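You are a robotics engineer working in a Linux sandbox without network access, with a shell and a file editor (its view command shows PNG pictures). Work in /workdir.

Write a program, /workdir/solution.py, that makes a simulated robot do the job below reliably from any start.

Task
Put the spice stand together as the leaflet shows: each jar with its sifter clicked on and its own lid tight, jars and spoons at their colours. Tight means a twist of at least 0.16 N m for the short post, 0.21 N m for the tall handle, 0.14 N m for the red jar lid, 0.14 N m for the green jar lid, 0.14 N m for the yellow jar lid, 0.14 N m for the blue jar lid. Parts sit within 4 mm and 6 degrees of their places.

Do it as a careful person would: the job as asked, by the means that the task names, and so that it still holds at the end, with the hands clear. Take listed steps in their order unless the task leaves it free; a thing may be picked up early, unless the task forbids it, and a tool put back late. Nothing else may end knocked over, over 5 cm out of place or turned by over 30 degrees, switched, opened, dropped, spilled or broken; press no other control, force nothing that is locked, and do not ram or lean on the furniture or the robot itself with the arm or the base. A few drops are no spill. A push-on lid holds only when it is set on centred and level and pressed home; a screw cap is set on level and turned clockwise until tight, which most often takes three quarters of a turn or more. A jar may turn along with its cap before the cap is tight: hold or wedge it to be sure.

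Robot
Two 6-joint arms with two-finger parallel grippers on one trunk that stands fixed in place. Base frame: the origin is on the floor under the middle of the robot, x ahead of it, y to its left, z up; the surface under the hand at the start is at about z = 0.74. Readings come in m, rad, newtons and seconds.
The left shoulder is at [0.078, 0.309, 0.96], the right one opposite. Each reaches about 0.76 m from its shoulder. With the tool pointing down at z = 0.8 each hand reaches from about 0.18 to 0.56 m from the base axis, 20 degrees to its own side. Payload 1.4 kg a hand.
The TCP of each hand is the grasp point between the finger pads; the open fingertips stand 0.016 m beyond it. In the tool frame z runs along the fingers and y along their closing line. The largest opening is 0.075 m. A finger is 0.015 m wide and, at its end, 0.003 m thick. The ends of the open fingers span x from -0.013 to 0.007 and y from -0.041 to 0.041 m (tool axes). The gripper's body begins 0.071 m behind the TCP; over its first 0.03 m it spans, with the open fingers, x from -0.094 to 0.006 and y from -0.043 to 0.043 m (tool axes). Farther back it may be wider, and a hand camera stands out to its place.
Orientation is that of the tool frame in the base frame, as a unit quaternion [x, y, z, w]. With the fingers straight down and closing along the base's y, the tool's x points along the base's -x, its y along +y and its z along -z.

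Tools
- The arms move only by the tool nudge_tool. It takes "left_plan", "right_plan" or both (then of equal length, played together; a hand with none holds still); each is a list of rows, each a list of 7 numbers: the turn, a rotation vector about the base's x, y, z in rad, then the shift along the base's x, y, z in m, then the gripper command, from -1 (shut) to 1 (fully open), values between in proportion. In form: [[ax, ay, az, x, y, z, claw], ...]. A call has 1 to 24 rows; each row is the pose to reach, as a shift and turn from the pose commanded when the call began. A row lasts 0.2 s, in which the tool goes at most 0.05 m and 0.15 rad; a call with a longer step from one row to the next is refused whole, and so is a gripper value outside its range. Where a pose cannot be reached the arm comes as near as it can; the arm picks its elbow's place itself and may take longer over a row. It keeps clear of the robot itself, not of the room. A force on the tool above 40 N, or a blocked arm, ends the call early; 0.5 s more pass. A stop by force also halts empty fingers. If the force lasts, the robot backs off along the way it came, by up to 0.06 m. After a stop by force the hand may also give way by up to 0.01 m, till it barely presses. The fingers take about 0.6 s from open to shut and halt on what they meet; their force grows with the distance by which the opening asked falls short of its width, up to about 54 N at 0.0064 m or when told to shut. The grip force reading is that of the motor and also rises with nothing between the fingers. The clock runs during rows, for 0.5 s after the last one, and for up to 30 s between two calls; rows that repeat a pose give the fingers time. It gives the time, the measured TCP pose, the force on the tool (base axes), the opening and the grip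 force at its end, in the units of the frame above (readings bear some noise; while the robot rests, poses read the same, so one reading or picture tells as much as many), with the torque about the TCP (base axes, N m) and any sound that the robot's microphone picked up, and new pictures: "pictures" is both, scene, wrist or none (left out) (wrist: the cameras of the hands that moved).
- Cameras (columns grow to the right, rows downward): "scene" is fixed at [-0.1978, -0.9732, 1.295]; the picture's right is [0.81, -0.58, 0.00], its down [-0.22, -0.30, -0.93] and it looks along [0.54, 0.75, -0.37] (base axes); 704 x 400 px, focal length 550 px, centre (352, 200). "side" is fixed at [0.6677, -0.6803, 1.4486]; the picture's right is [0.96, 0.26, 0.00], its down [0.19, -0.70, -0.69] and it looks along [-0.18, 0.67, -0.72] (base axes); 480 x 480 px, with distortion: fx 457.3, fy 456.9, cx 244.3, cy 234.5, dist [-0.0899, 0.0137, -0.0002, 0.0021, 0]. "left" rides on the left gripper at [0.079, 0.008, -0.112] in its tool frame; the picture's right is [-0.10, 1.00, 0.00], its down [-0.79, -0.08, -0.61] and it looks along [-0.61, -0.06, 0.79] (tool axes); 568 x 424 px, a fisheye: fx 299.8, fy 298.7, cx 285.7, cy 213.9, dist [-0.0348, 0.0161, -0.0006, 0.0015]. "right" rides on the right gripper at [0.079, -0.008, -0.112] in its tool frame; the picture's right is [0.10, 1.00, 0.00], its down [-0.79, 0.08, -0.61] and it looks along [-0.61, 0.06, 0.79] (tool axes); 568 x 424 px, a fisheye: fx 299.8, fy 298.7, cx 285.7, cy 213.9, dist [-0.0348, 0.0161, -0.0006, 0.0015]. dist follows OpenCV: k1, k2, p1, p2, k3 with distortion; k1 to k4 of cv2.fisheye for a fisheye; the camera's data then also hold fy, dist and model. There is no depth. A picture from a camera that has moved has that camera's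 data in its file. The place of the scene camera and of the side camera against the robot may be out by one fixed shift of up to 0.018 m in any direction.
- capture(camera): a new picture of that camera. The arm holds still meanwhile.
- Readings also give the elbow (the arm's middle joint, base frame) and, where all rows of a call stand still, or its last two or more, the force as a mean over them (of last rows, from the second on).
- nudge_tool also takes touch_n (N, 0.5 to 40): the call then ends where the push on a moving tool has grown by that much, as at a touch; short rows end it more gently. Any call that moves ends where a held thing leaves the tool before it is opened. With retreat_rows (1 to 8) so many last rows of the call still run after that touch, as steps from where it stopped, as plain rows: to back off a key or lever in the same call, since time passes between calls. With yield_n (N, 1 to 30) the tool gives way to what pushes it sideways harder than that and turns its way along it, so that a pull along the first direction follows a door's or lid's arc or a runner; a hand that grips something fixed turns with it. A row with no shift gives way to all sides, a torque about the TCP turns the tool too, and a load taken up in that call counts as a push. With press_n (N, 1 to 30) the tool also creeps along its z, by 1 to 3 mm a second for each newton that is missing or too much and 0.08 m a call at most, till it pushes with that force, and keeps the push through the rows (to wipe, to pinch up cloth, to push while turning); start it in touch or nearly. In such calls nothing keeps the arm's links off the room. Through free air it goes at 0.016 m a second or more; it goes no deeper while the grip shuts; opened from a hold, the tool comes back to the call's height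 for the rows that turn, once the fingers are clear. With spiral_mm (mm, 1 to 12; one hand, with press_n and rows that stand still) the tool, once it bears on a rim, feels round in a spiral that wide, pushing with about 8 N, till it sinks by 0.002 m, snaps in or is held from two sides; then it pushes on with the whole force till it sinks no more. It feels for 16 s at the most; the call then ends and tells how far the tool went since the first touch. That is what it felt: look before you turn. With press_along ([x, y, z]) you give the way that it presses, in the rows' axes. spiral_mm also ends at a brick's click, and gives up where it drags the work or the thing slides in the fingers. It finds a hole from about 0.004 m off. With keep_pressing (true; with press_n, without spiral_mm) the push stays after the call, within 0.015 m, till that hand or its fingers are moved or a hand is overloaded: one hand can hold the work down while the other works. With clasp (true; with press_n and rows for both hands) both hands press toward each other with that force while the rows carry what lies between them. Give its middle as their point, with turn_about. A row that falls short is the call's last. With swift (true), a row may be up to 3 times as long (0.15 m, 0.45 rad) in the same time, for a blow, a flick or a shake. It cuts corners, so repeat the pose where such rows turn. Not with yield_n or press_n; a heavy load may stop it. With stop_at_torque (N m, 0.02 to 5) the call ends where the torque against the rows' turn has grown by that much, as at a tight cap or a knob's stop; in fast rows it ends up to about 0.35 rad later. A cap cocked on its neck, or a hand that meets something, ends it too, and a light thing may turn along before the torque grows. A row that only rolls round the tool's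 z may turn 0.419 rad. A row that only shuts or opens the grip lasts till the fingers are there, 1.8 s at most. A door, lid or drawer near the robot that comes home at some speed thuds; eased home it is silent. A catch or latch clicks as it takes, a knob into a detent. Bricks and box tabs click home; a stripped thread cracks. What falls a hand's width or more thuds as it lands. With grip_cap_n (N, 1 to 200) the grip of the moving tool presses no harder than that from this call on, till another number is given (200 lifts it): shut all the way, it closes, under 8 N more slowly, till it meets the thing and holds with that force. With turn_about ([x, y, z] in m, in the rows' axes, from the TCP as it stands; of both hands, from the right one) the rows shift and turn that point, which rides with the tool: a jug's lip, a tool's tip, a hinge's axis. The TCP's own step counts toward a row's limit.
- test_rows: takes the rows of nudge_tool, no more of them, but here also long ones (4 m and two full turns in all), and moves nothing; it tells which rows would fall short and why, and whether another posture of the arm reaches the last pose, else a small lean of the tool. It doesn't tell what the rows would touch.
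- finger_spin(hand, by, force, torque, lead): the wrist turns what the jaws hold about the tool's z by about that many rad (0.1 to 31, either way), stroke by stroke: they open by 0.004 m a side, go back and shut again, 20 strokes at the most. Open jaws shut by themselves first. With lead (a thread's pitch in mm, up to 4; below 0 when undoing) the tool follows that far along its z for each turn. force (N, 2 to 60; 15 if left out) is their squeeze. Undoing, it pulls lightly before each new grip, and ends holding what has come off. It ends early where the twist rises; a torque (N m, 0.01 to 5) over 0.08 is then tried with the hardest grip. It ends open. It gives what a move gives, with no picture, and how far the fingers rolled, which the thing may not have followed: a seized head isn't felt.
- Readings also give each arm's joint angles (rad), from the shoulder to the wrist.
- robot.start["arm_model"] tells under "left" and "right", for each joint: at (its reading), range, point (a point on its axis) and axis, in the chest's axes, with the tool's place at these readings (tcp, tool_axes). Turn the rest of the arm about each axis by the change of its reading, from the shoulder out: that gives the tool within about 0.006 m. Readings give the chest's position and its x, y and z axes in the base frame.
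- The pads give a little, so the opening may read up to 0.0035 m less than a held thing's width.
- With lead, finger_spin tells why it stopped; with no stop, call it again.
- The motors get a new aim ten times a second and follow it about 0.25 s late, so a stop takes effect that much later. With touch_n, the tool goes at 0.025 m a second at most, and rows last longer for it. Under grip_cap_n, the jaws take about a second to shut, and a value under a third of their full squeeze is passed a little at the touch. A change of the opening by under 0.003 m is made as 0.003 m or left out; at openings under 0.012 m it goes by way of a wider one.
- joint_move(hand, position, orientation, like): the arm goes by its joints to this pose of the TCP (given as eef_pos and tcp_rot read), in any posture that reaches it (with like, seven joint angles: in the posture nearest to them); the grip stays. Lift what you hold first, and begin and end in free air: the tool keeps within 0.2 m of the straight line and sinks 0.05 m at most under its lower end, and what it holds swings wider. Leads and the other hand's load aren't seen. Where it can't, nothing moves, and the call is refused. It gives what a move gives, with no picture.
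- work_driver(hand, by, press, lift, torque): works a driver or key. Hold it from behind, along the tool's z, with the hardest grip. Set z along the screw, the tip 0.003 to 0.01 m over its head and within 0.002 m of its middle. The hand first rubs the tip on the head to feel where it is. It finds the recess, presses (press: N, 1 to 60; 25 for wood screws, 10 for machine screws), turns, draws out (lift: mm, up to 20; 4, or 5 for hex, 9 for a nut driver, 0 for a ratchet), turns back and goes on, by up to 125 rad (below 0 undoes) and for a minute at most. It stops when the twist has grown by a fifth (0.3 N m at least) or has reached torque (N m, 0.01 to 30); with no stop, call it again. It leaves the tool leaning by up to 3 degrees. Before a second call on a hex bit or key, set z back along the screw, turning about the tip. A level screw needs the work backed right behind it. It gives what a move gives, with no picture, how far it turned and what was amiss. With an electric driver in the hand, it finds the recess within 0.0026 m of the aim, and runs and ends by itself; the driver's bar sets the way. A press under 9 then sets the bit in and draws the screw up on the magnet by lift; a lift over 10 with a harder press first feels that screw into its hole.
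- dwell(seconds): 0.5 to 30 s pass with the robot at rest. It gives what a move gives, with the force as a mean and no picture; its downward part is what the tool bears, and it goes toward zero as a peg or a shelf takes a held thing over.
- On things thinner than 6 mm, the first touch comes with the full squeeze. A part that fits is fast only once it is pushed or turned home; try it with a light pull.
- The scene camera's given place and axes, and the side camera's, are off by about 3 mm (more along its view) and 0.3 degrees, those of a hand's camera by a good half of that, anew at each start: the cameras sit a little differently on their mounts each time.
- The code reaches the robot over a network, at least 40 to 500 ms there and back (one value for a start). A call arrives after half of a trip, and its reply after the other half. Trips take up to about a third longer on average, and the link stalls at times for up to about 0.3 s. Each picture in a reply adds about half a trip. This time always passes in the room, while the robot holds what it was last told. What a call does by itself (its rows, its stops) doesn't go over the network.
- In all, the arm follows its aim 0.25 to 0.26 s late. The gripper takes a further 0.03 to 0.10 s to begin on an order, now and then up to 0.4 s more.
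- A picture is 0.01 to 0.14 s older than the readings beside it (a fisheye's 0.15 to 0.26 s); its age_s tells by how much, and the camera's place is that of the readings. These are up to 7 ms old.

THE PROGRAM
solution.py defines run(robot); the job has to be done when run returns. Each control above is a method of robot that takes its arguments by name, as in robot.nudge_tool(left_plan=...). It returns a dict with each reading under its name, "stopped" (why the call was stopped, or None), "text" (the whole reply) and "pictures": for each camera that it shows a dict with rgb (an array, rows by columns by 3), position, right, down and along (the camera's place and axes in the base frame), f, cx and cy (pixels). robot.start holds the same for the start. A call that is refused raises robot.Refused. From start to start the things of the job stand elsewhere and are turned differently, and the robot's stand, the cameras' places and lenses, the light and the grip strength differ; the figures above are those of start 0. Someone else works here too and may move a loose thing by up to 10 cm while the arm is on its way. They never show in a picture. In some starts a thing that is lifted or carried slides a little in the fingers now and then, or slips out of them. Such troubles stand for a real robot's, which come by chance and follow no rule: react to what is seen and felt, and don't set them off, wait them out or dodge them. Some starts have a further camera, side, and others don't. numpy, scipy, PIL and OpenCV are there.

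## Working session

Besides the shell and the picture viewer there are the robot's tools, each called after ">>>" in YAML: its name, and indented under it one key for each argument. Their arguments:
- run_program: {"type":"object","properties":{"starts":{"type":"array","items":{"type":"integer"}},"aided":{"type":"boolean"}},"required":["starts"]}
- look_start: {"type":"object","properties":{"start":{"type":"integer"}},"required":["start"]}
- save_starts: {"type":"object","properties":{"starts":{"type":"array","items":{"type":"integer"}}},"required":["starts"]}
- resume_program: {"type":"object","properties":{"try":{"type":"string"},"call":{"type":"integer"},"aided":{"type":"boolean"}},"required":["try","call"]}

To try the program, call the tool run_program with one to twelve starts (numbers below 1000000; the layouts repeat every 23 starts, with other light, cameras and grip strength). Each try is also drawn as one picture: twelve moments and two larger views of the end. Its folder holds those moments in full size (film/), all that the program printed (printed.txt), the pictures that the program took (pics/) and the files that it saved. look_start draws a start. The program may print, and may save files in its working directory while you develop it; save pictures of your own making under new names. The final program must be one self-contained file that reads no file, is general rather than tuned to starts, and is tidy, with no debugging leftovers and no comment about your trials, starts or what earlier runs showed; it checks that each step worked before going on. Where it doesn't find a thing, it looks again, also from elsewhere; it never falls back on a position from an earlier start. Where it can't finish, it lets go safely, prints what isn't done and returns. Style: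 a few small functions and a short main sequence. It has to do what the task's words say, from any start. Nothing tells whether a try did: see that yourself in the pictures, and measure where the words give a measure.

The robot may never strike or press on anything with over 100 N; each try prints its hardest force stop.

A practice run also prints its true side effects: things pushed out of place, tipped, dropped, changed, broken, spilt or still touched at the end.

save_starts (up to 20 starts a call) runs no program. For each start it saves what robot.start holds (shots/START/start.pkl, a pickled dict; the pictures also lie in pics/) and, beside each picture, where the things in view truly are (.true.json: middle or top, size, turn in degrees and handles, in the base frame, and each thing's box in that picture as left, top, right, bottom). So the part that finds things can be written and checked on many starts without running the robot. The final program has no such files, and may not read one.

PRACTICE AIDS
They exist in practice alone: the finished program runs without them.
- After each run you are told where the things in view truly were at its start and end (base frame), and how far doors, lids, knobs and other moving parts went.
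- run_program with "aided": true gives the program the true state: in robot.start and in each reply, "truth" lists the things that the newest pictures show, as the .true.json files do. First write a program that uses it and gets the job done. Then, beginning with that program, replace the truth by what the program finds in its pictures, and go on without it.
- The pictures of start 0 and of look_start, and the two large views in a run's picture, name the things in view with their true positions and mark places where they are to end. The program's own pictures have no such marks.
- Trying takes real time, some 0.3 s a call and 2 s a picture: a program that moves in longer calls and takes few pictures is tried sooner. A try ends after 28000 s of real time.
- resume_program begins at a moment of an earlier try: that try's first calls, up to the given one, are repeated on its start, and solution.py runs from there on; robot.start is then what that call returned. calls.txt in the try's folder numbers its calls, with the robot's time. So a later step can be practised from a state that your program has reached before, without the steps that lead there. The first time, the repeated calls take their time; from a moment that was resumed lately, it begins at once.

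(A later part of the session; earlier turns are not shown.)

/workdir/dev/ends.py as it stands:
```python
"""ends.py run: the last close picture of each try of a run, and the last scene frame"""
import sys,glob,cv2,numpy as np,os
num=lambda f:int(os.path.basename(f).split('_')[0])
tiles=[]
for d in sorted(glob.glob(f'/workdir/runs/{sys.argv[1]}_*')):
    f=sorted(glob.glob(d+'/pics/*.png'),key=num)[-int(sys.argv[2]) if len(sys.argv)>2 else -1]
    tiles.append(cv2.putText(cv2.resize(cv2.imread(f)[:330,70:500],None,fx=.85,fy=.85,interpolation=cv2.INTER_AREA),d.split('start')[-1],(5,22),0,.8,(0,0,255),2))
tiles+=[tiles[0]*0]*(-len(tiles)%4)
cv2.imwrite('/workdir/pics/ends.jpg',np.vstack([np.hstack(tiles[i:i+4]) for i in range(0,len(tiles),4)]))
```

>>> run_program:
  starts: [184,185,186,187,188,189,190,191,192,193,194,195]

```text
start 184: the program ran to its end; ended at 4007 s after 1840 calls; force stops 0; side effects: none; picture: runs/061_start184/film.png
truly, at the start (base frame, m): spice stand base middle [0.499, -0.066, 0.754], turned -89.0 degrees; holder plate middle [0.664, 0.133, 0.763], turned -87.0 degrees; paprika spice jar middle [0.364, -0.202, 0.785], turned 170.0 degrees; red measuring spoon middle [0.369, 0.142, 0.746], turned -170.0 degrees; sage spice jar middle [0.476, -0.197, 0.785], turned -96.0 degrees; green measuring spoon middle [0.432, 0.171, 0.746], turned -176.0 degrees; mustard spice jar middle [0.598, -0.253, 0.785], turned -66.0 degrees; yellow measuring spoon middle [0.493, 0.155, 0.745], turned 179.0 degrees; allspice spice jar middle [0.63, -0.095, 0.785], turned -21.0 degrees; blue measuring spoon middle [0.54, 0.166, 0.745], turned 168.0 degrees; short post middle [0.728, -0.205, 0.753], turned -90.0 degrees; tall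 handle middle [0.718, -0.025, 0.753], turned 13.0 degrees; white sifter middle [0.372, 0.044, 0.744], turned -84.0 degrees; red jar lid middle [0.588, -0.339, 0.75], turned -97.0 degrees; white sifter middle [0.45, 0.058, 0.744], turned 82.0 degrees; green jar lid middle [0.696, -0.314, 0.75], turned -90.0 degrees
truly, at the end (base frame, m): spice stand base middle [0.449, -0.074, 0.754], turned -88.0 degrees; holder plate middle [0.45, -0.073, 0.807], turned -131.0 degrees; paprika spice jar middle [0.452, -0.124, 0.801], turned 119.0 degrees; red measuring spoon middle [0.408, -0.121, 0.812], turned -41.0 degrees; sage spice jar middle [0.5, -0.069, 0.801], turned -110.0 degrees; green measuring spoon middle [0.499, -0.115, 0.809], turned 47.0 degrees; mustard spice jar middle [0.447, -0.024, 0.801], turned -109.0 degrees; yellow measuring spoon middle [0.493, -0.023, 0.806], turned 139.0 degrees; allspice spice jar middle [0.4, -0.076, 0.801], turned -53.0 degrees; blue measuring spoon middle [0.398, -0.029, 0.804], turned -132.0 degrees; short post middle [0.449, -0.074, 0.786], turned -110.0 degrees; tall handle middle [0.449, -0.074, 0.853], turned 59.0 degrees; white sifter middle [0.4, -0.076, 0.845], turned -73.0 degrees; red jar lid middle [0.452, -0.124, 0.842], turned 171.0 degrees; white sifter middle [0.5, -0.069, 0.845], turned 70.0 degrees; green jar lid middle [0.5, -0.069, 0.842], turned 62.0 degrees
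the fingers missed the handle
something has been moved
the handle is not where it was
the handle is not where it was
The spice stand is put together.

start 185: the program ran to its end; ended at 3367 s after 1686 calls; force stops 0; side effects: none; picture: runs/061_start185/film.png
truly, at the start (base frame, m): spice stand base middle [0.532, -0.086, 0.754], turned -96.0 degrees; holder plate middle [0.65, 0.122, 0.763], turned -85.0 degrees; paprika spice jar middle [0.384, -0.142, 0.785], turned 80.0 degrees; red measuring spoon middle [0.38, 0.157, 0.746], turned -180.0 degrees; sage spice jar middle [0.394, -0.226, 0.785], turned -111.0 degrees; green measuring spoon middle [0.43, 0.143, 0.746], turned -179.0 degrees; mustard spice jar middle [0.583, -0.223, 0.785], turned 74.0 degrees; yellow measuring spoon middle [0.497, 0.165, 0.745], turned 180.0 degrees; allspice spice jar middle [0.669, -0.14, 0.785], turned 174.0 degrees; blue measuring spoon middle [0.535, 0.165, 0.745], turned 180.0 degrees; short post middle [0.668, -0.253, 0.753], turned 131.0 degrees; tall handle middle [0.372, -0.047, 0.754], turned -10.0 degrees; white sifter middle [0.378, 0.041, 0.744], turned -168.0 degrees; red jar lid middle [0.584, -0.318, 0.75], turned 69.0 degrees; white sifter middle [0.445, 0.049, 0.744], turned 79.0 degrees; green jar lid middle [0.704, -0.346, 0.75], turned -90.0 degrees
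truly, at the end (base frame, m): spice stand base middle [0.465, -0.113, 0.754], turned -91.0 degrees; holder plate middle [0.464, -0.113, 0.807], turned -128.0 degrees; paprika spice jar middle [0.469, -0.164, 0.801], turned -9.0 degrees; red measuring spoon middle [0.425, -0.163, 0.812], turned -39.0 degrees; sage spice jar middle [0.515, -0.107, 0.801], turned -133.0 degrees; green measuring spoon middle [0.514, -0.153, 0.809], turned 51.0 degrees; mustard spice jar middle [0.458, -0.062, 0.801], turned -11.0 degrees; yellow measuring spoon middle [0.505, -0.061, 0.806], turned 142.0 degrees; allspice spice jar middle [0.414, -0.119, 0.801], turned 129.0 degrees; blue measuring spoon middle [0.411, -0.071, 0.804], turned -129.0 degrees; short post middle [0.465, -0.113, 0.786], turned 99.0 degrees; tall handle middle [0.465, -0.113, 0.853], turned 96.0 degrees; white sifter middle [0.469, -0.164, 0.845], turned 108.0 degrees; red jar lid middle [0.469, -0.164, 0.842], turned -39.0 degrees; white sifter middle [0.414, -0.119, 0.845], turned 72.0 degrees; green jar lid middle [0.515, -0.107, 0.842], turned 52.0 degrees
something has been moved
the fingers missed the sifter
The spice stand is put together.

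start 186: the program ran to its end; ended at 4281 s after 1967 calls; force stops 0; side effects: none; picture: runs/061_start186/film.png
truly, at the start (base frame, m): spice stand base middle [0.506, -0.078, 0.754], turned -89.0 degrees; holder plate middle [0.576, 0.129, 0.763], turned -173.0 degrees; paprika spice jar middle [0.367, -0.153, 0.785], turned 11.0 degrees; red measuring spoon middle [0.385, 0.165, 0.746], turned 178.0 degrees; sage spice jar middle [0.496, -0.23, 0.785], turned -85.0 degrees; green measuring spoon middle [0.437, 0.161, 0.746], turned -180.0 degrees; mustard spice jar middle [0.603, -0.23, 0.785], turned -58.0 degrees; yellow measuring spoon middle [0.491, 0.164, 0.746], turned 179.0 degrees; allspice spice jar middle [0.646, -0.013, 0.785], turned -64.0 degrees; blue measuring spoon middle [0.554, 0.175, 0.745], turned -173.0 degrees; short post middle [0.732, -0.032, 0.753], turned -91.0 degrees; tall handle middle [0.725, -0.345, 0.753], turned -82.0 degrees; white sifter middle [0.361, 0.052, 0.744], turned 16.0 degrees; red jar lid middle [0.539, -0.323, 0.75], turned -16.0 degrees; white sifter middle [0.44, 0.067, 0.744], turned 68.0 degrees; green jar lid middle [0.755, -0.239, 0.75], turned -23.0 degrees
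truly, at the end (base frame, m): spice stand base middle [0.436, -0.086, 0.754], turned -94.0 degrees; holder plate middle [0.436, -0.085, 0.807], turned 138.0 degrees; paprika spice jar middle [0.386, -0.087, 0.801], turned 12.0 degrees; red measuring spoon middle [0.39, -0.044, 0.812], turned -132.0 degrees; sage spice jar middle [0.438, -0.136, 0.801], turned 88.0 degrees; green measuring spoon middle [0.393, -0.134, 0.809], turned -42.0 degrees; mustard spice jar middle [0.486, -0.082, 0.801], turned -123.0 degrees; yellow measuring spoon middle [0.485, -0.13, 0.806], turned 48.0 degrees; allspice spice jar middle [0.435, -0.035, 0.801], turned -96.0 degrees; blue measuring spoon middle [0.482, -0.036, 0.804], turned 138.0 degrees; short post middle [0.436, -0.086, 0.786], turned 70.0 degrees; tall handle middle [0.436, -0.086, 0.853], turned -83.0 degrees; white sifter middle [0.486, -0.082, 0.845], turned -23.0 degrees; red jar lid middle [0.386, -0.087, 0.842], turned -15.0 degrees; white sifter middle [0.438, -0.136, 0.845], turned 79.0 degrees; green jar lid middle [0.438, -0.136, 0.842], turned 163.0 degrees
the right arm did not arrive: stopped in row 14 (right hand): the held thing left the tool; the commanded pose is now the measured one
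The spice stand is put together.

start 187: the program ran to its end; ended at 3410 s after 1587 calls; force stops 0; side effects: none; picture: runs/061_start187/film.png
truly, at the start (base frame, m): spice stand base middle [0.458, -0.016, 0.754], turned 177.0 degrees; holder plate middle [0.68, 0.173, 0.763], turned -93.0 degrees; paprika spice jar middle [0.394, -0.178, 0.785], turned -97.0 degrees; red measuring spoon middle [0.374, 0.198, 0.746], turned 175.0 degrees; sage spice jar middle [0.54, -0.203, 0.785], turned -83.0 degrees; green measuring spoon middle [0.437, 0.21, 0.746], turned 180.0 degrees; mustard spice jar middle [0.609, -0.112, 0.785], turned -9.0 degrees; yellow measuring spoon middle [0.486, 0.19, 0.745], turned 171.0 degrees; allspice spice jar middle [0.71, -0.112, 0.785], turned -97.0 degrees; blue measuring spoon middle [0.547, 0.22, 0.745], turned -172.0 degrees; short post middle [0.64, -0.015, 0.753], turned -180.0 degrees; tall handle middle [0.682, 0.042, 0.753], turned -98.0 degrees; white sifter middle [0.38, 0.105, 0.744], turned 90.0 degrees; red jar lid middle [0.595, -0.275, 0.75], turned 17.0 degrees; white sifter middle [0.444, 0.105, 0.744], turned 90.0 degrees; green jar lid middle [0.73, -0.252, 0.75], turned -89.0 degrees
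truly, at the end (base frame, m): spice stand base middle [0.415, -0.048, 0.754], turned 160.0 degrees; holder plate middle [0.415, -0.048, 0.807], turned -158.0 degrees; paprika spice jar middle [0.395, -0.093, 0.801], turned -95.0 degrees; red measuring spoon middle [0.358, -0.071, 0.812], turned -69.0 degrees; sage spice jar middle [0.46, -0.066, 0.801], turned -153.0 degrees; green measuring spoon middle [0.44, -0.108, 0.809], turned 22.0 degrees; mustard spice jar middle [0.436, -0.002, 0.801], turned -90.0 degrees; yellow measuring spoon middle [0.477, -0.022, 0.806], turned 112.0 degrees; allspice spice jar middle [0.369, -0.027, 0.801], turned -119.0 degrees; blue measuring spoon middle [0.391, 0.015, 0.804], turned -158.0 degrees; short post middle [0.415, -0.048, 0.786], turned 133.0 degrees; tall handle middle [0.415, -0.048, 0.853], turned 130.0 degrees; white sifter middle [0.395, -0.093, 0.845], turned 119.0 degrees; red jar lid middle [0.395, -0.093, 0.842], turned -129.0 degrees; white sifter middle [0.369, -0.027, 0.845], turned 32.0 degrees; green jar lid middle [0.46, -0.066, 0.842], turned 159.0 degrees
The spice stand is put together.

start 188: the program ran to its end; ended at 4840 s after 2100 calls; force stops 0; side effects: none; picture: runs/061_start188/film.png
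truly, at the start (base frame, m): spice stand base middle [0.462, 0.019, 0.754], turned 48.0 degrees; holder plate middle [0.405, 0.229, 0.763], turned -44.0 degrees; paprika spice jar middle [0.377, -0.134, 0.785], turned -42.0 degrees; red measuring spoon middle [0.196, 0.056, 0.746], turned -134.0 degrees; sage spice jar middle [0.438, -0.175, 0.785], turned 0.0 degrees; green measuring spoon middle [0.225, 0.108, 0.746], turned -134.0 degrees; mustard spice jar middle [0.541, -0.103, 0.785], turned -69.0 degrees; yellow measuring spoon middle [0.271, 0.132, 0.745], turned -134.0 degrees; allspice spice jar middle [0.645, 0.0, 0.785], turned 75.0 degrees; blue measuring spoon middle [0.287, 0.172, 0.745], turned -133.0 degrees; short post middle [0.737, 0.036, 0.753], turned 71.0 degrees; tall handle middle [0.585, 0.105, 0.753], turned -13.0 degrees; white sifter middle [0.311, -0.061, 0.744], turned -16.0 degrees; red jar lid middle [0.653, -0.107, 0.75], turned 144.0 degrees; white sifter middle [0.305, 0.034, 0.744], turned 135.0 degrees; green jar lid middle [0.753, -0.045, 0.75], turned -39.0 degrees
truly, at the end (base frame, m): spice stand base middle [0.415, 0.026, 0.754], turned 38.0 degrees; holder plate middle [0.415, 0.027, 0.807], turned -118.0 degrees; paprika spice jar middle [0.429, -0.02, 0.801], turned 55.0 degrees; red measuring spoon middle [0.386, -0.028, 0.812], turned -28.0 degrees; sage spice jar middle [0.463, 0.043, 0.801], turned 116.0 degrees; green measuring spoon middle [0.472, -0.004, 0.809], turned 62.0 degrees; mustard spice jar middle [0.402, 0.076, 0.801], turned -119.0 degrees; yellow measuring spoon middle [0.446, 0.086, 0.806], turned 152.0 degrees; allspice spice jar middle [0.367, 0.014, 0.801], turned 33.0 degrees; blue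 measuring spoon middle [0.355, 0.059, 0.804], turned -118.0 degrees; short post middle [0.415, 0.026, 0.786], turned -14.0 degrees; tall handle middle [0.415, 0.026, 0.853], turned -151.0 degrees; white sifter middle [0.367, 0.014, 0.845], turned 17.0 degrees; red jar lid middle [0.429, -0.02, 0.842], turned 62.0 degrees; white sifter middle [0.402, 0.076, 0.845], turned -58.0 degrees; green jar lid middle [0.463, 0.043, 0.842], turned -118.0 degrees
something has been moved
The spice stand is put together.

start 189: the program ran to its end; ended at 3802 s after 1846 calls; force stops 0; side effects: none; picture: runs/061_start189/film.png
truly, at the start (base frame, m): spice stand base middle [0.451, -0.004, 0.754], turned -42.0 degrees; holder plate middle [0.414, 0.244, 0.763], turned -45.0 degrees; paprika spice jar middle [0.385, -0.132, 0.785], turned 7.0 degrees; red measuring spoon middle [0.233, 0.015, 0.746], turned -147.0 degrees; sage spice jar middle [0.496, -0.14, 0.785], turned -49.0 degrees; green measuring spoon middle [0.231, 0.104, 0.746], turned -135.0 degrees; mustard spice jar middle [0.556, -0.089, 0.785], turned -20.0 degrees; yellow measuring spoon middle [0.265, 0.147, 0.745], turned -130.0 degrees; allspice spice jar middle [0.637, -0.003, 0.785], turned -143.0 degrees; blue measuring spoon middle [0.317, 0.171, 0.745], turned -135.0 degrees; short post middle [0.576, 0.144, 0.753], turned -50.0 degrees; tall handle middle [0.436, -0.207, 0.753], turned 171.0 degrees; white sifter middle [0.292, -0.074, 0.744], turned 105.0 degrees; red jar lid middle [0.647, -0.147, 0.75], turned 137.0 degrees; white sifter middle [0.31, 0.035, 0.744], turned 135.0 degrees; green jar lid middle [0.683, -0.058, 0.75], turned 107.0 degrees
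truly, at the end (base frame, m): spice stand base middle [0.411, 0.032, 0.754], turned -53.0 degrees; holder plate middle [0.41, 0.031, 0.807], turned -146.0 degrees; paprika spice jar middle [0.4, -0.018, 0.801], turned -37.0 degrees; red measuring spoon middle [0.358, -0.005, 0.812], turned -55.0 degrees; sage spice jar middle [0.458, 0.023, 0.801], turned 44.0 degrees; green measuring spoon middle [0.447, -0.023, 0.809], turned 35.0 degrees; mustard spice jar middle [0.42, 0.081, 0.801], turned -38.0 degrees; yellow measuring spoon middle [0.465, 0.069, 0.806], turned 125.0 degrees; allspice spice jar middle [0.36, 0.041, 0.801], turned -160.0 degrees; blue measuring spoon middle [0.373, 0.087, 0.804], turned -145.0 degrees; short post middle [0.411, 0.032, 0.786], turned 130.0 degrees; tall handle middle [0.411, 0.032, 0.853], turned 126.0 degrees; white sifter middle [0.4, -0.018, 0.845], turned 69.0 degrees; red jar lid middle [0.4, -0.018, 0.842], turned -43.0 degrees; white sifter middle [0.42, 0.081, 0.845], turned 42.0 degrees; green jar lid middle [0.458, 0.023, 0.842], turned -135.0 degrees
the right arm did not arrive: stopped in row 11 (right hand): the held thing left the tool; the commanded pose is now the measured one
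the green lid does not enter its seat
The spice stand is put together.

start 190: the program ran to its end; ended at 3438 s after 1767 calls; force stops 0; side effects: none; picture: runs/061_start190/film.png
truly, at the start (base frame, m): spice stand base middle [0.486, -0.017, 0.754], turned -92.0 degrees; holder plate middle [0.69, 0.156, 0.763], turned -91.0 degrees; paprika spice jar middle [0.398, -0.204, 0.785], turned 97.0 degrees; red measuring spoon middle [0.377, 0.192, 0.746], turned -172.0 degrees; sage spice jar middle [0.466, -0.167, 0.785], turned -101.0 degrees; green measuring spoon middle [0.437, 0.21, 0.746], turned 180.0 degrees; mustard spice jar middle [0.544, -0.171, 0.785], turned -61.0 degrees; yellow measuring spoon middle [0.493, 0.22, 0.745], turned 178.0 degrees; allspice spice jar middle [0.717, -0.217, 0.785], turned -170.0 degrees; blue measuring spoon middle [0.57, 0.217, 0.745], turned -178.0 degrees; short post middle [0.622, -0.054, 0.753], turned 39.0 degrees; tall handle middle [0.725, -0.121, 0.753], turned -89.0 degrees; white sifter middle [0.355, -0.002, 0.744], turned -116.0 degrees; red jar lid middle [0.541, -0.271, 0.75], turned 141.0 degrees; white sifter middle [0.446, 0.109, 0.744], turned 91.0 degrees; green jar lid middle [0.626, -0.285, 0.75], turned -74.0 degrees
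truly, at the end (base frame, m): spice stand base middle [0.431, 0.03, 0.754], turned -118.0 degrees; holder plate middle [0.432, 0.03, 0.807], turned -154.0 degrees; paprika spice jar middle [0.415, -0.017, 0.801], turned 41.0 degrees; red measuring spoon middle [0.375, 0.002, 0.812], turned -65.0 degrees; sage spice jar middle [0.479, 0.014, 0.801], turned 40.0 degrees; green measuring spoon middle [0.461, -0.029, 0.809], turned 26.0 degrees; mustard spice jar middle [0.45, 0.078, 0.801], turned -126.0 degrees; yellow measuring spoon middle [0.491, 0.059, 0.806], turned 116.0 degrees; allspice spice jar middle [0.384, 0.047, 0.801], turned 161.0 degrees; blue measuring spoon middle [0.403, 0.091, 0.804], turned -155.0 degrees; short post middle [0.431, 0.03, 0.786], turned 83.0 degrees; tall handle middle [0.431, 0.03, 0.853], turned 157.0 degrees; white sifter middle [0.415, -0.017, 0.845], turned 107.0 degrees; red jar lid middle [0.415, -0.017, 0.842], turned 22.0 degrees; white sifter middle [0.45, 0.078, 0.845], turned 14.0 degrees; green jar lid middle [0.479, 0.014, 0.842], turned 97.0 degrees
the right arm did not arrive: stopped in row 11 (right hand): the held thing left the tool; the commanded pose is now the measured one
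The spice stand is put together.

start 191: the program ran to its end; ended at 3200 s after 1656 calls; force stops 0; side effects: none; picture: runs/061_start191/film.png
truly, at the start (base frame, m): spice stand base middle [0.463, 0.003, 0.754], turned 5.0 degrees; holder plate middle [0.59, 0.224, 0.762], turned 94.0 degrees; paprika spice jar middle [0.281, -0.152, 0.785], turned -18.0 degrees; red measuring spoon middle [0.318, 0.238, 0.746], turned 170.0 degrees; sage spice jar middle [0.418, -0.125, 0.785], turned -89.0 degrees; green measuring spoon middle [0.391, 0.263, 0.746], turned 178.0 degrees; mustard spice jar middle [0.516, -0.157, 0.785], turned -88.0 degrees; yellow measuring spoon middle [0.44, 0.247, 0.745], turned 177.0 degrees; allspice spice jar middle [0.588, -0.178, 0.785], turned 132.0 degrees; blue measuring spoon middle [0.485, 0.265, 0.745], turned -180.0 degrees; short post middle [0.624, -0.098, 0.753], turned 160.0 degrees; tall handle middle [0.324, -0.01, 0.754], turned 176.0 degrees; white sifter middle [0.326, 0.059, 0.744], turned -6.0 degrees; red jar lid middle [0.51, -0.226, 0.75], turned -175.0 degrees; white sifter middle [0.322, 0.121, 0.744], turned 72.0 degrees; green jar lid middle [0.596, -0.249, 0.75], turned -6.0 degrees
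truly, at the end (base frame, m): spice stand base middle [0.415, 0.022, 0.754], turned -8.0 degrees; holder plate middle [0.414, 0.023, 0.807], turned 32.0 degrees; paprika spice jar middle [0.426, 0.072, 0.801], turned -17.0 degrees; red measuring spoon middle [0.467, 0.056, 0.812], turned 122.0 degrees; sage spice jar middle [0.365, 0.035, 0.801], turned 50.0 degrees; green measuring spoon middle [0.379, 0.077, 0.809], turned -149.0 degrees; mustard spice jar middle [0.404, -0.026, 0.801], turned 73.0 degrees; yellow measuring spoon middle [0.357, -0.013, 0.806], turned -57.0 degrees; allspice spice jar middle [0.462, 0.011, 0.801], turned -134.0 degrees; blue measuring spoon middle [0.45, -0.034, 0.804], turned 32.0 degrees; short post middle [0.415, 0.022, 0.786], turned 143.0 degrees; tall handle middle [0.415, 0.022, 0.853], turned 131.0 degrees; white sifter middle [0.426, 0.072, 0.845], turned -29.0 degrees; red jar lid middle [0.426, 0.072, 0.842], turned 65.0 degrees; white sifter middle [0.404, -0.026, 0.845], turned 51.0 degrees; green jar lid middle [0.365, 0.035, 0.842], turned 102.0 degrees
The spice stand is put together.

start 192: the program ran to its end; ended at 3245 s after 1611 calls; force stops 0; side effects: none; picture: runs/061_start192/film.png
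truly, at the start (base frame, m): spice stand base middle [0.455, -0.075, 0.754], turned -90.0 degrees; holder plate middle [0.604, 0.124, 0.763], turned -93.0 degrees; paprika spice jar middle [0.33, -0.174, 0.785], turned 176.0 degrees; red measuring spoon middle [0.327, 0.164, 0.746], turned -172.0 degrees; sage spice jar middle [0.41, -0.212, 0.785], turned 175.0 degrees; green measuring spoon middle [0.387, 0.16, 0.746], turned 180.0 degrees; mustard spice jar middle [0.479, -0.206, 0.785], turned -97.0 degrees; yellow measuring spoon middle [0.435, 0.166, 0.745], turned -177.0 degrees; allspice spice jar middle [0.637, -0.148, 0.785], turned -77.0 degrees; blue measuring spoon middle [0.488, 0.168, 0.745], turned -179.0 degrees; short post middle [0.654, -0.055, 0.753], turned 97.0 degrees; tall handle middle [0.732, -0.295, 0.753], turned -94.0 degrees; white sifter middle [0.322, -0.022, 0.744], turned 119.0 degrees; red jar lid middle [0.512, -0.324, 0.75], turned 80.0 degrees; white sifter middle [0.383, 0.044, 0.744], turned 76.0 degrees; green jar lid middle [0.556, -0.224, 0.75], turned 83.0 degrees
truly, at the end (base frame, m): spice stand base middle [0.453, -0.076, 0.754], turned -94.0 degrees; holder plate middle [0.453, -0.075, 0.807], turned -127.0 degrees; paprika spice jar middle [0.459, -0.125, 0.801], turned -46.0 degrees; red measuring spoon middle [0.415, -0.125, 0.812], turned -37.0 degrees; sage spice jar middle [0.501, -0.067, 0.801], turned 169.0 degrees; green measuring spoon middle [0.504, -0.113, 0.809], turned 52.0 degrees; mustard spice jar middle [0.447, -0.026, 0.801], turned -6.0 degrees; yellow measuring spoon middle [0.493, -0.022, 0.806], turned 144.0 degrees; allspice spice jar middle [0.402, -0.081, 0.801], turned -123.0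 degrees; blue measuring spoon middle [0.399, -0.033, 0.804], turned -126.0 degrees; short post middle [0.453, -0.076, 0.786], turned 104.0 degrees; tall handle middle [0.453, -0.076, 0.853], turned -159.0 degrees; white sifter middle [0.459, -0.125, 0.845], turned -86.0 degrees; red jar lid middle [0.459, -0.125, 0.842], turned 52.0 degrees; white sifter middle [0.447, -0.026, 0.845], turned -55.0 degrees; green jar lid middle [0.501, -0.067, 0.842], turned -133.0 degrees
the handle cannot be put there as it is held
The spice stand is put together.

start 193: the program ran to its end; ended at 3818 s after 1636 calls; force stops 0; side effects: none; picture: runs/061_start193/film.png
truly, at the start (base frame, m): spice stand base middle [0.472, -0.079, 0.754], turned 87.0 degrees; holder plate middle [0.615, 0.13, 0.763], turned -90.0 degrees; paprika spice jar middle [0.321, -0.254, 0.785], turned -111.0 degrees; red measuring spoon middle [0.33, 0.157, 0.746], turned -180.0 degrees; sage spice jar middle [0.319, -0.179, 0.785], turned -107.0 degrees; green measuring spoon middle [0.389, 0.151, 0.746], turned -172.0 degrees; mustard spice jar middle [0.42, -0.241, 0.785], turned -57.0 degrees; yellow measuring spoon middle [0.438, 0.163, 0.745], turned 180.0 degrees; allspice spice jar middle [0.643, -0.191, 0.785], turned -51.0 degrees; blue measuring spoon middle [0.483, 0.139, 0.745], turned -176.0 degrees; short post middle [0.627, -0.086, 0.753], turned 45.0 degrees; tall handle middle [0.668, -0.283, 0.753], turned -73.0 degrees; white sifter middle [0.34, -0.032, 0.744], turned -11.0 degrees; red jar lid middle [0.502, -0.284, 0.75], turned 102.0 degrees; white sifter middle [0.326, 0.059, 0.744], turned 102.0 degrees; green jar lid middle [0.577,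 -0.288, 0.75], turned 149.0 degrees
truly, at the end (base frame, m): spice stand base middle [0.465, -0.077, 0.754], turned 75.0 degrees; holder plate middle [0.466, -0.078, 0.807], turned -139.0 degrees; paprika spice jar middle [0.462, -0.128, 0.801], turned 143.0 degrees; red measuring spoon middle [0.417, -0.119, 0.812], turned -49.0 degrees; sage spice jar middle [0.515, -0.081, 0.801], turned -62.0 degrees; green measuring spoon middle [0.509, -0.126, 0.809], turned 41.0 degrees; mustard spice jar middle [0.468, -0.028, 0.801], turned -75.0 degrees; yellow measuring spoon middle [0.516, -0.034, 0.806], turned 131.0 degrees; allspice spice jar middle [0.415, -0.073, 0.801], turned -94.0 degrees; blue measuring spoon middle [0.422, -0.026, 0.804], turned -138.0 degrees; short post middle [0.465, -0.077, 0.786], turned 49.0 degrees; tall handle middle [0.465, -0.077, 0.853], turned 145.0 degrees; white sifter middle [0.462, -0.128, 0.845], turned -84.0 degrees; red jar lid middle [0.462, -0.128, 0.842], turned -35.0 degrees; white sifter middle [0.468, -0.028, 0.845], turned 131.0 degrees; green jar lid middle [0.515, -0.081, 0.842], turned -44.0 degrees
The spice stand is put together.

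start 194: the program ran to its end; ended at 3536 s after 1638 calls; force stops 0; side effects: none; picture: runs/061_start194/film.png
truly, at the start (base frame, m): spice stand base middle [0.505, -0.025, 0.754], turned -90.0 degrees; holder plate middle [0.678, 0.175, 0.763], turned -93.0 degrees; paprika spice jar middle [0.394, -0.17, 0.785], turned -128.0 degrees; red measuring spoon middle [0.364, 0.197, 0.746], turned -177.0 degrees; sage spice jar middle [0.473, -0.214, 0.785], turned -80.0 degrees; green measuring spoon middle [0.43, 0.218, 0.746], turned 167.0 degrees; mustard spice jar middle [0.545, -0.159, 0.785], turned -81.0 degrees; yellow measuring spoon middle [0.488, 0.213, 0.745], turned 180.0 degrees; allspice spice jar middle [0.633, -0.161, 0.785], turned -178.0 degrees; blue measuring spoon middle [0.551, 0.22, 0.745], turned 180.0 degrees; short post middle [0.685, -0.044, 0.753], turned -143.0 degrees; tall handle middle [0.625, -0.012, 0.753], turned -18.0 degrees; white sifter middle [0.372, 0.038, 0.744], turned 176.0 degrees; red jar lid middle [0.54, -0.231, 0.75], turned 84.0 degrees; white sifter middle [0.426, 0.115, 0.744], turned 96.0 degrees; green jar lid middle [0.641, -0.258, 0.75], turned 29.0 degrees
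truly, at the end (base frame, m): spice stand base middle [0.445, -0.054, 0.754], turned -103.0 degrees; holder plate middle [0.444, -0.053, 0.807], turned -147.0 degrees; paprika spice jar middle [0.433, -0.102, 0.801], turned -141.0 degrees; red measuring spoon middle [0.392, -0.088, 0.812], turned -57.0 degrees; sage spice jar middle [0.492, -0.064, 0.801], turned -73.0 degrees; green measuring spoon middle [0.479, -0.107, 0.809], turned 34.0 degrees; mustard spice jar middle [0.454, -0.003, 0.801], turned -176.0 degrees; yellow measuring spoon middle [0.5, -0.016, 0.806], turned 124.0 degrees; allspice spice jar middle [0.395, -0.042, 0.801], turned 140.0 degrees; blue measuring spoon middle [0.407, 0.003, 0.804], turned -147.0 degrees; short post middle [0.445, -0.054, 0.786], turned 124.0 degrees; tall handle middle [0.445, -0.054, 0.853], turned 61.0 degrees; white sifter middle [0.395, -0.042, 0.845], turned -171.0 degrees; red jar lid middle [0.433, -0.102, 0.842], turned -13.0 degrees; white sifter middle [0.433, -0.102, 0.845], turned 111.0 degrees; green jar lid middle [0.492, -0.064, 0.842], turned 158.0 degrees
The spice stand is put together.

start 195: the program ran to its end; ended at 3741 s after 1893 calls; force stops 0; side effects: none; picture: runs/061_start195/film.png
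truly, at the start (base frame, m): spice stand base middle [0.507, 0.089, 0.754], turned -47.0 degrees; holder plate middle [0.374, 0.247, 0.761], turned -52.0 degrees; paprika spice jar middle [0.438, -0.104, 0.785], turned 74.0 degrees; red measuring spoon middle [0.203, 0.087, 0.746], turned -134.0 degrees; sage spice jar middle [0.534, -0.073, 0.785], turned -54.0 degrees; green measuring spoon middle [0.272, 0.188, 0.746], turned -129.0 degrees; mustard spice jar middle [0.594, -0.022, 0.785], turned -40.0 degrees; yellow measuring spoon middle [0.302, 0.23, 0.745], turned -129.0 degrees; allspice spice jar middle [0.681, -0.008, 0.785], turned -56.0 degrees; blue measuring spoon middle [0.33, 0.268, 0.745], turned -129.0 degrees; short post middle [0.646, 0.113, 0.753], turned -42.0 degrees; tall handle middle [0.402, -0.006, 0.753], turned -86.0 degrees; white sifter middle [0.298, 0.003, 0.744], turned 130.0 degrees; red jar lid middle [0.641, -0.074, 0.75], turned 133.0 degrees; white sifter middle [0.333, 0.092, 0.744], turned 134.0 degrees; green jar lid middle [0.738, 0.072, 0.75], turned -157.0 degrees
truly, at the end (base frame, m): spice stand base middle [0.434, 0.07, 0.754], turned -55.0 degrees; holder plate middle [0.435, 0.069, 0.807], turned -119.0 degrees; paprika spice jar middle [0.447, 0.022, 0.801], turned 135.0 degrees; red measuring spoon middle [0.404, 0.015, 0.812], turned -29.0 degrees; sage spice jar middle [0.482, 0.084, 0.801], turned 179.0 degrees; green measuring spoon middle [0.491, 0.037, 0.809], turned 61.0 degrees; mustard spice jar middle [0.421, 0.119, 0.801], turned 79.0 degrees; yellow measuring spoon middle [0.466, 0.127, 0.806], turned 151.0 degrees; allspice spice jar middle [0.385, 0.056, 0.801], turned -81.0 degrees;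 blue measuring spoon middle [0.376, 0.103, 0.804], turned -120.0 degrees; short post middle [0.434, 0.07, 0.786], turned -121.0 degrees; tall handle middle [0.434, 0.07, 0.853], turned -76.0 degrees; white sifter middle [0.482, 0.084, 0.845], turned 148.0 degrees; red jar lid middle [0.447, 0.022, 0.842], turned -30.0 degrees; white sifter middle [0.421, 0.119, 0.845], turned 144.0 degrees; green jar lid middle [0.482, 0.084, 0.842], turned -100.0 degrees
something has been moved
The spice stand is put together.
```

```bash
cd /workdir; python3 dev/ends.py 061 3; cat > dev/ends2.py <<'EOF'
import sys,glob,cv2,numpy as np
t=[cv2.putText(cv2.resize(cv2.imread(sorted(glob.glob(d+'/film/*.png'))[-1]),(440,250),interpolation=cv2.INTER_AREA),d.split('start')[-1],(5,22),0,.8,(0,0,255),2) for d in sorted(glob.glob(f'/workdir/runs/{sys.argv[1]}_*'))]
t+=[t[0]*0]*(-len(t)%3)
cv2.imwrite('/workdir/pics/ends2.jpg',np.vstack([np.hstack(t[i:i+3]) for i in range(0,len(t),3)]))
EOF
python3 dev/ends2.py 061
```

```text
(no output)
```

View /workdir/pics/ends.jpg

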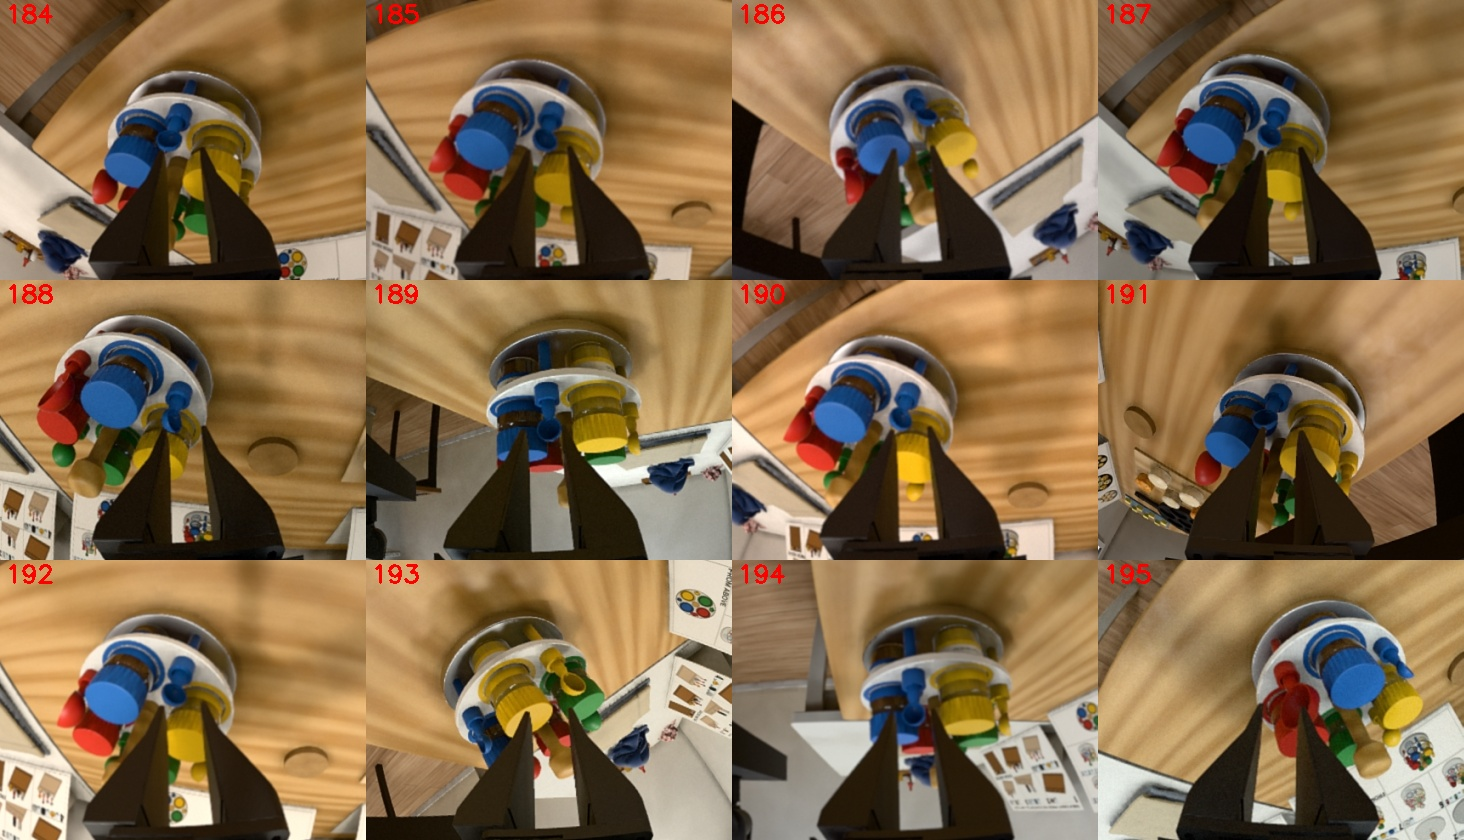

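View /workdir/pics/ends2.jpg

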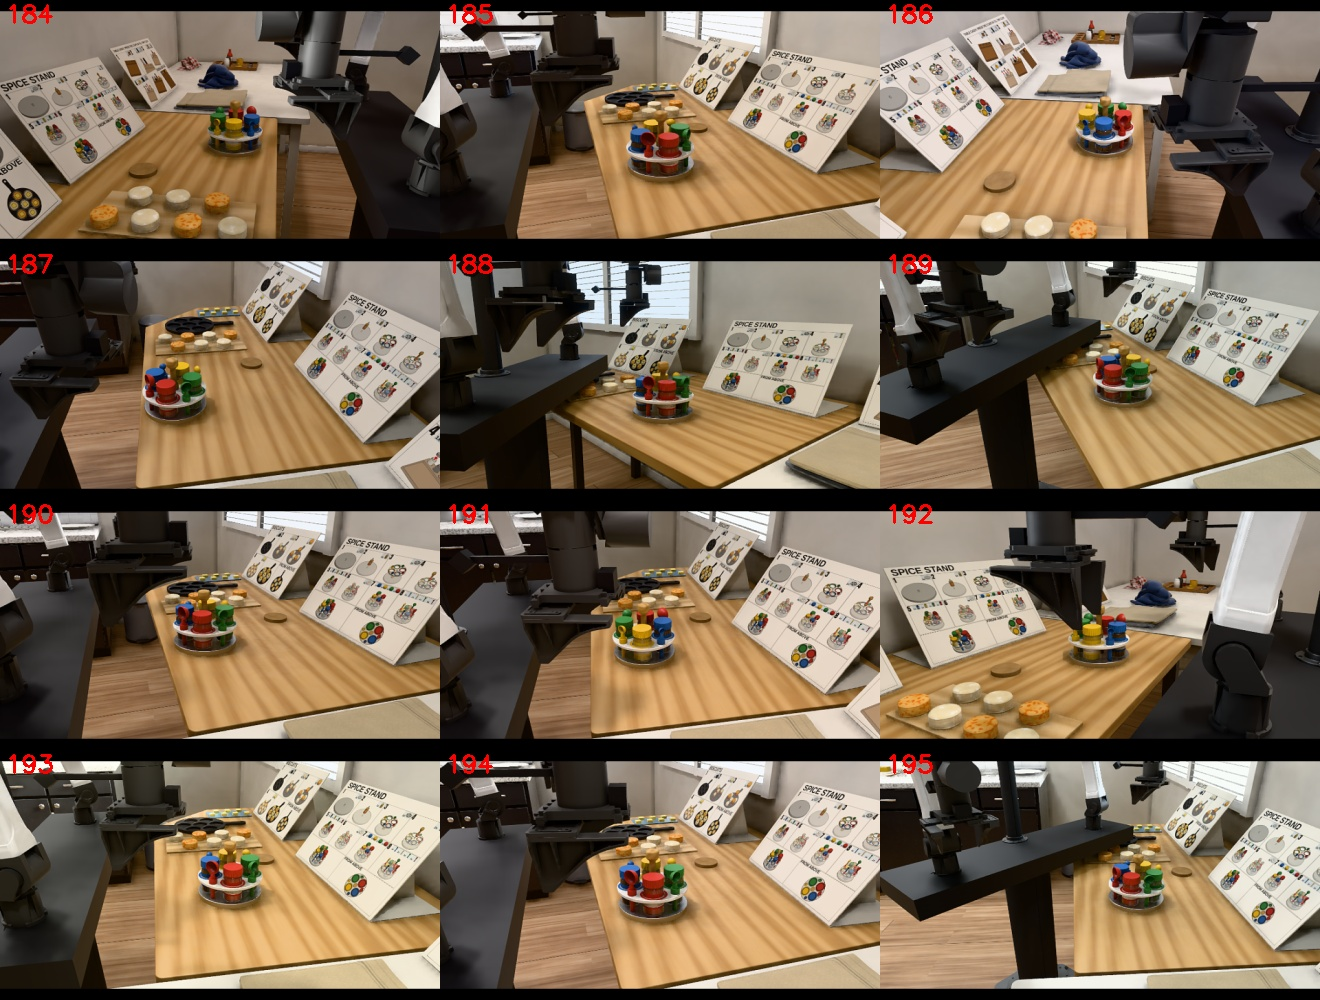

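```bash
cd /workdir && md5sum solution.py && wc -l solution.py && grep -n "open(\|pickle\|truth\|imwrite\|np.save" solution.py | head
```

```text
db42b4dbca0d8860f9d791585f5e832d  solution.py
2291 solution.py
```

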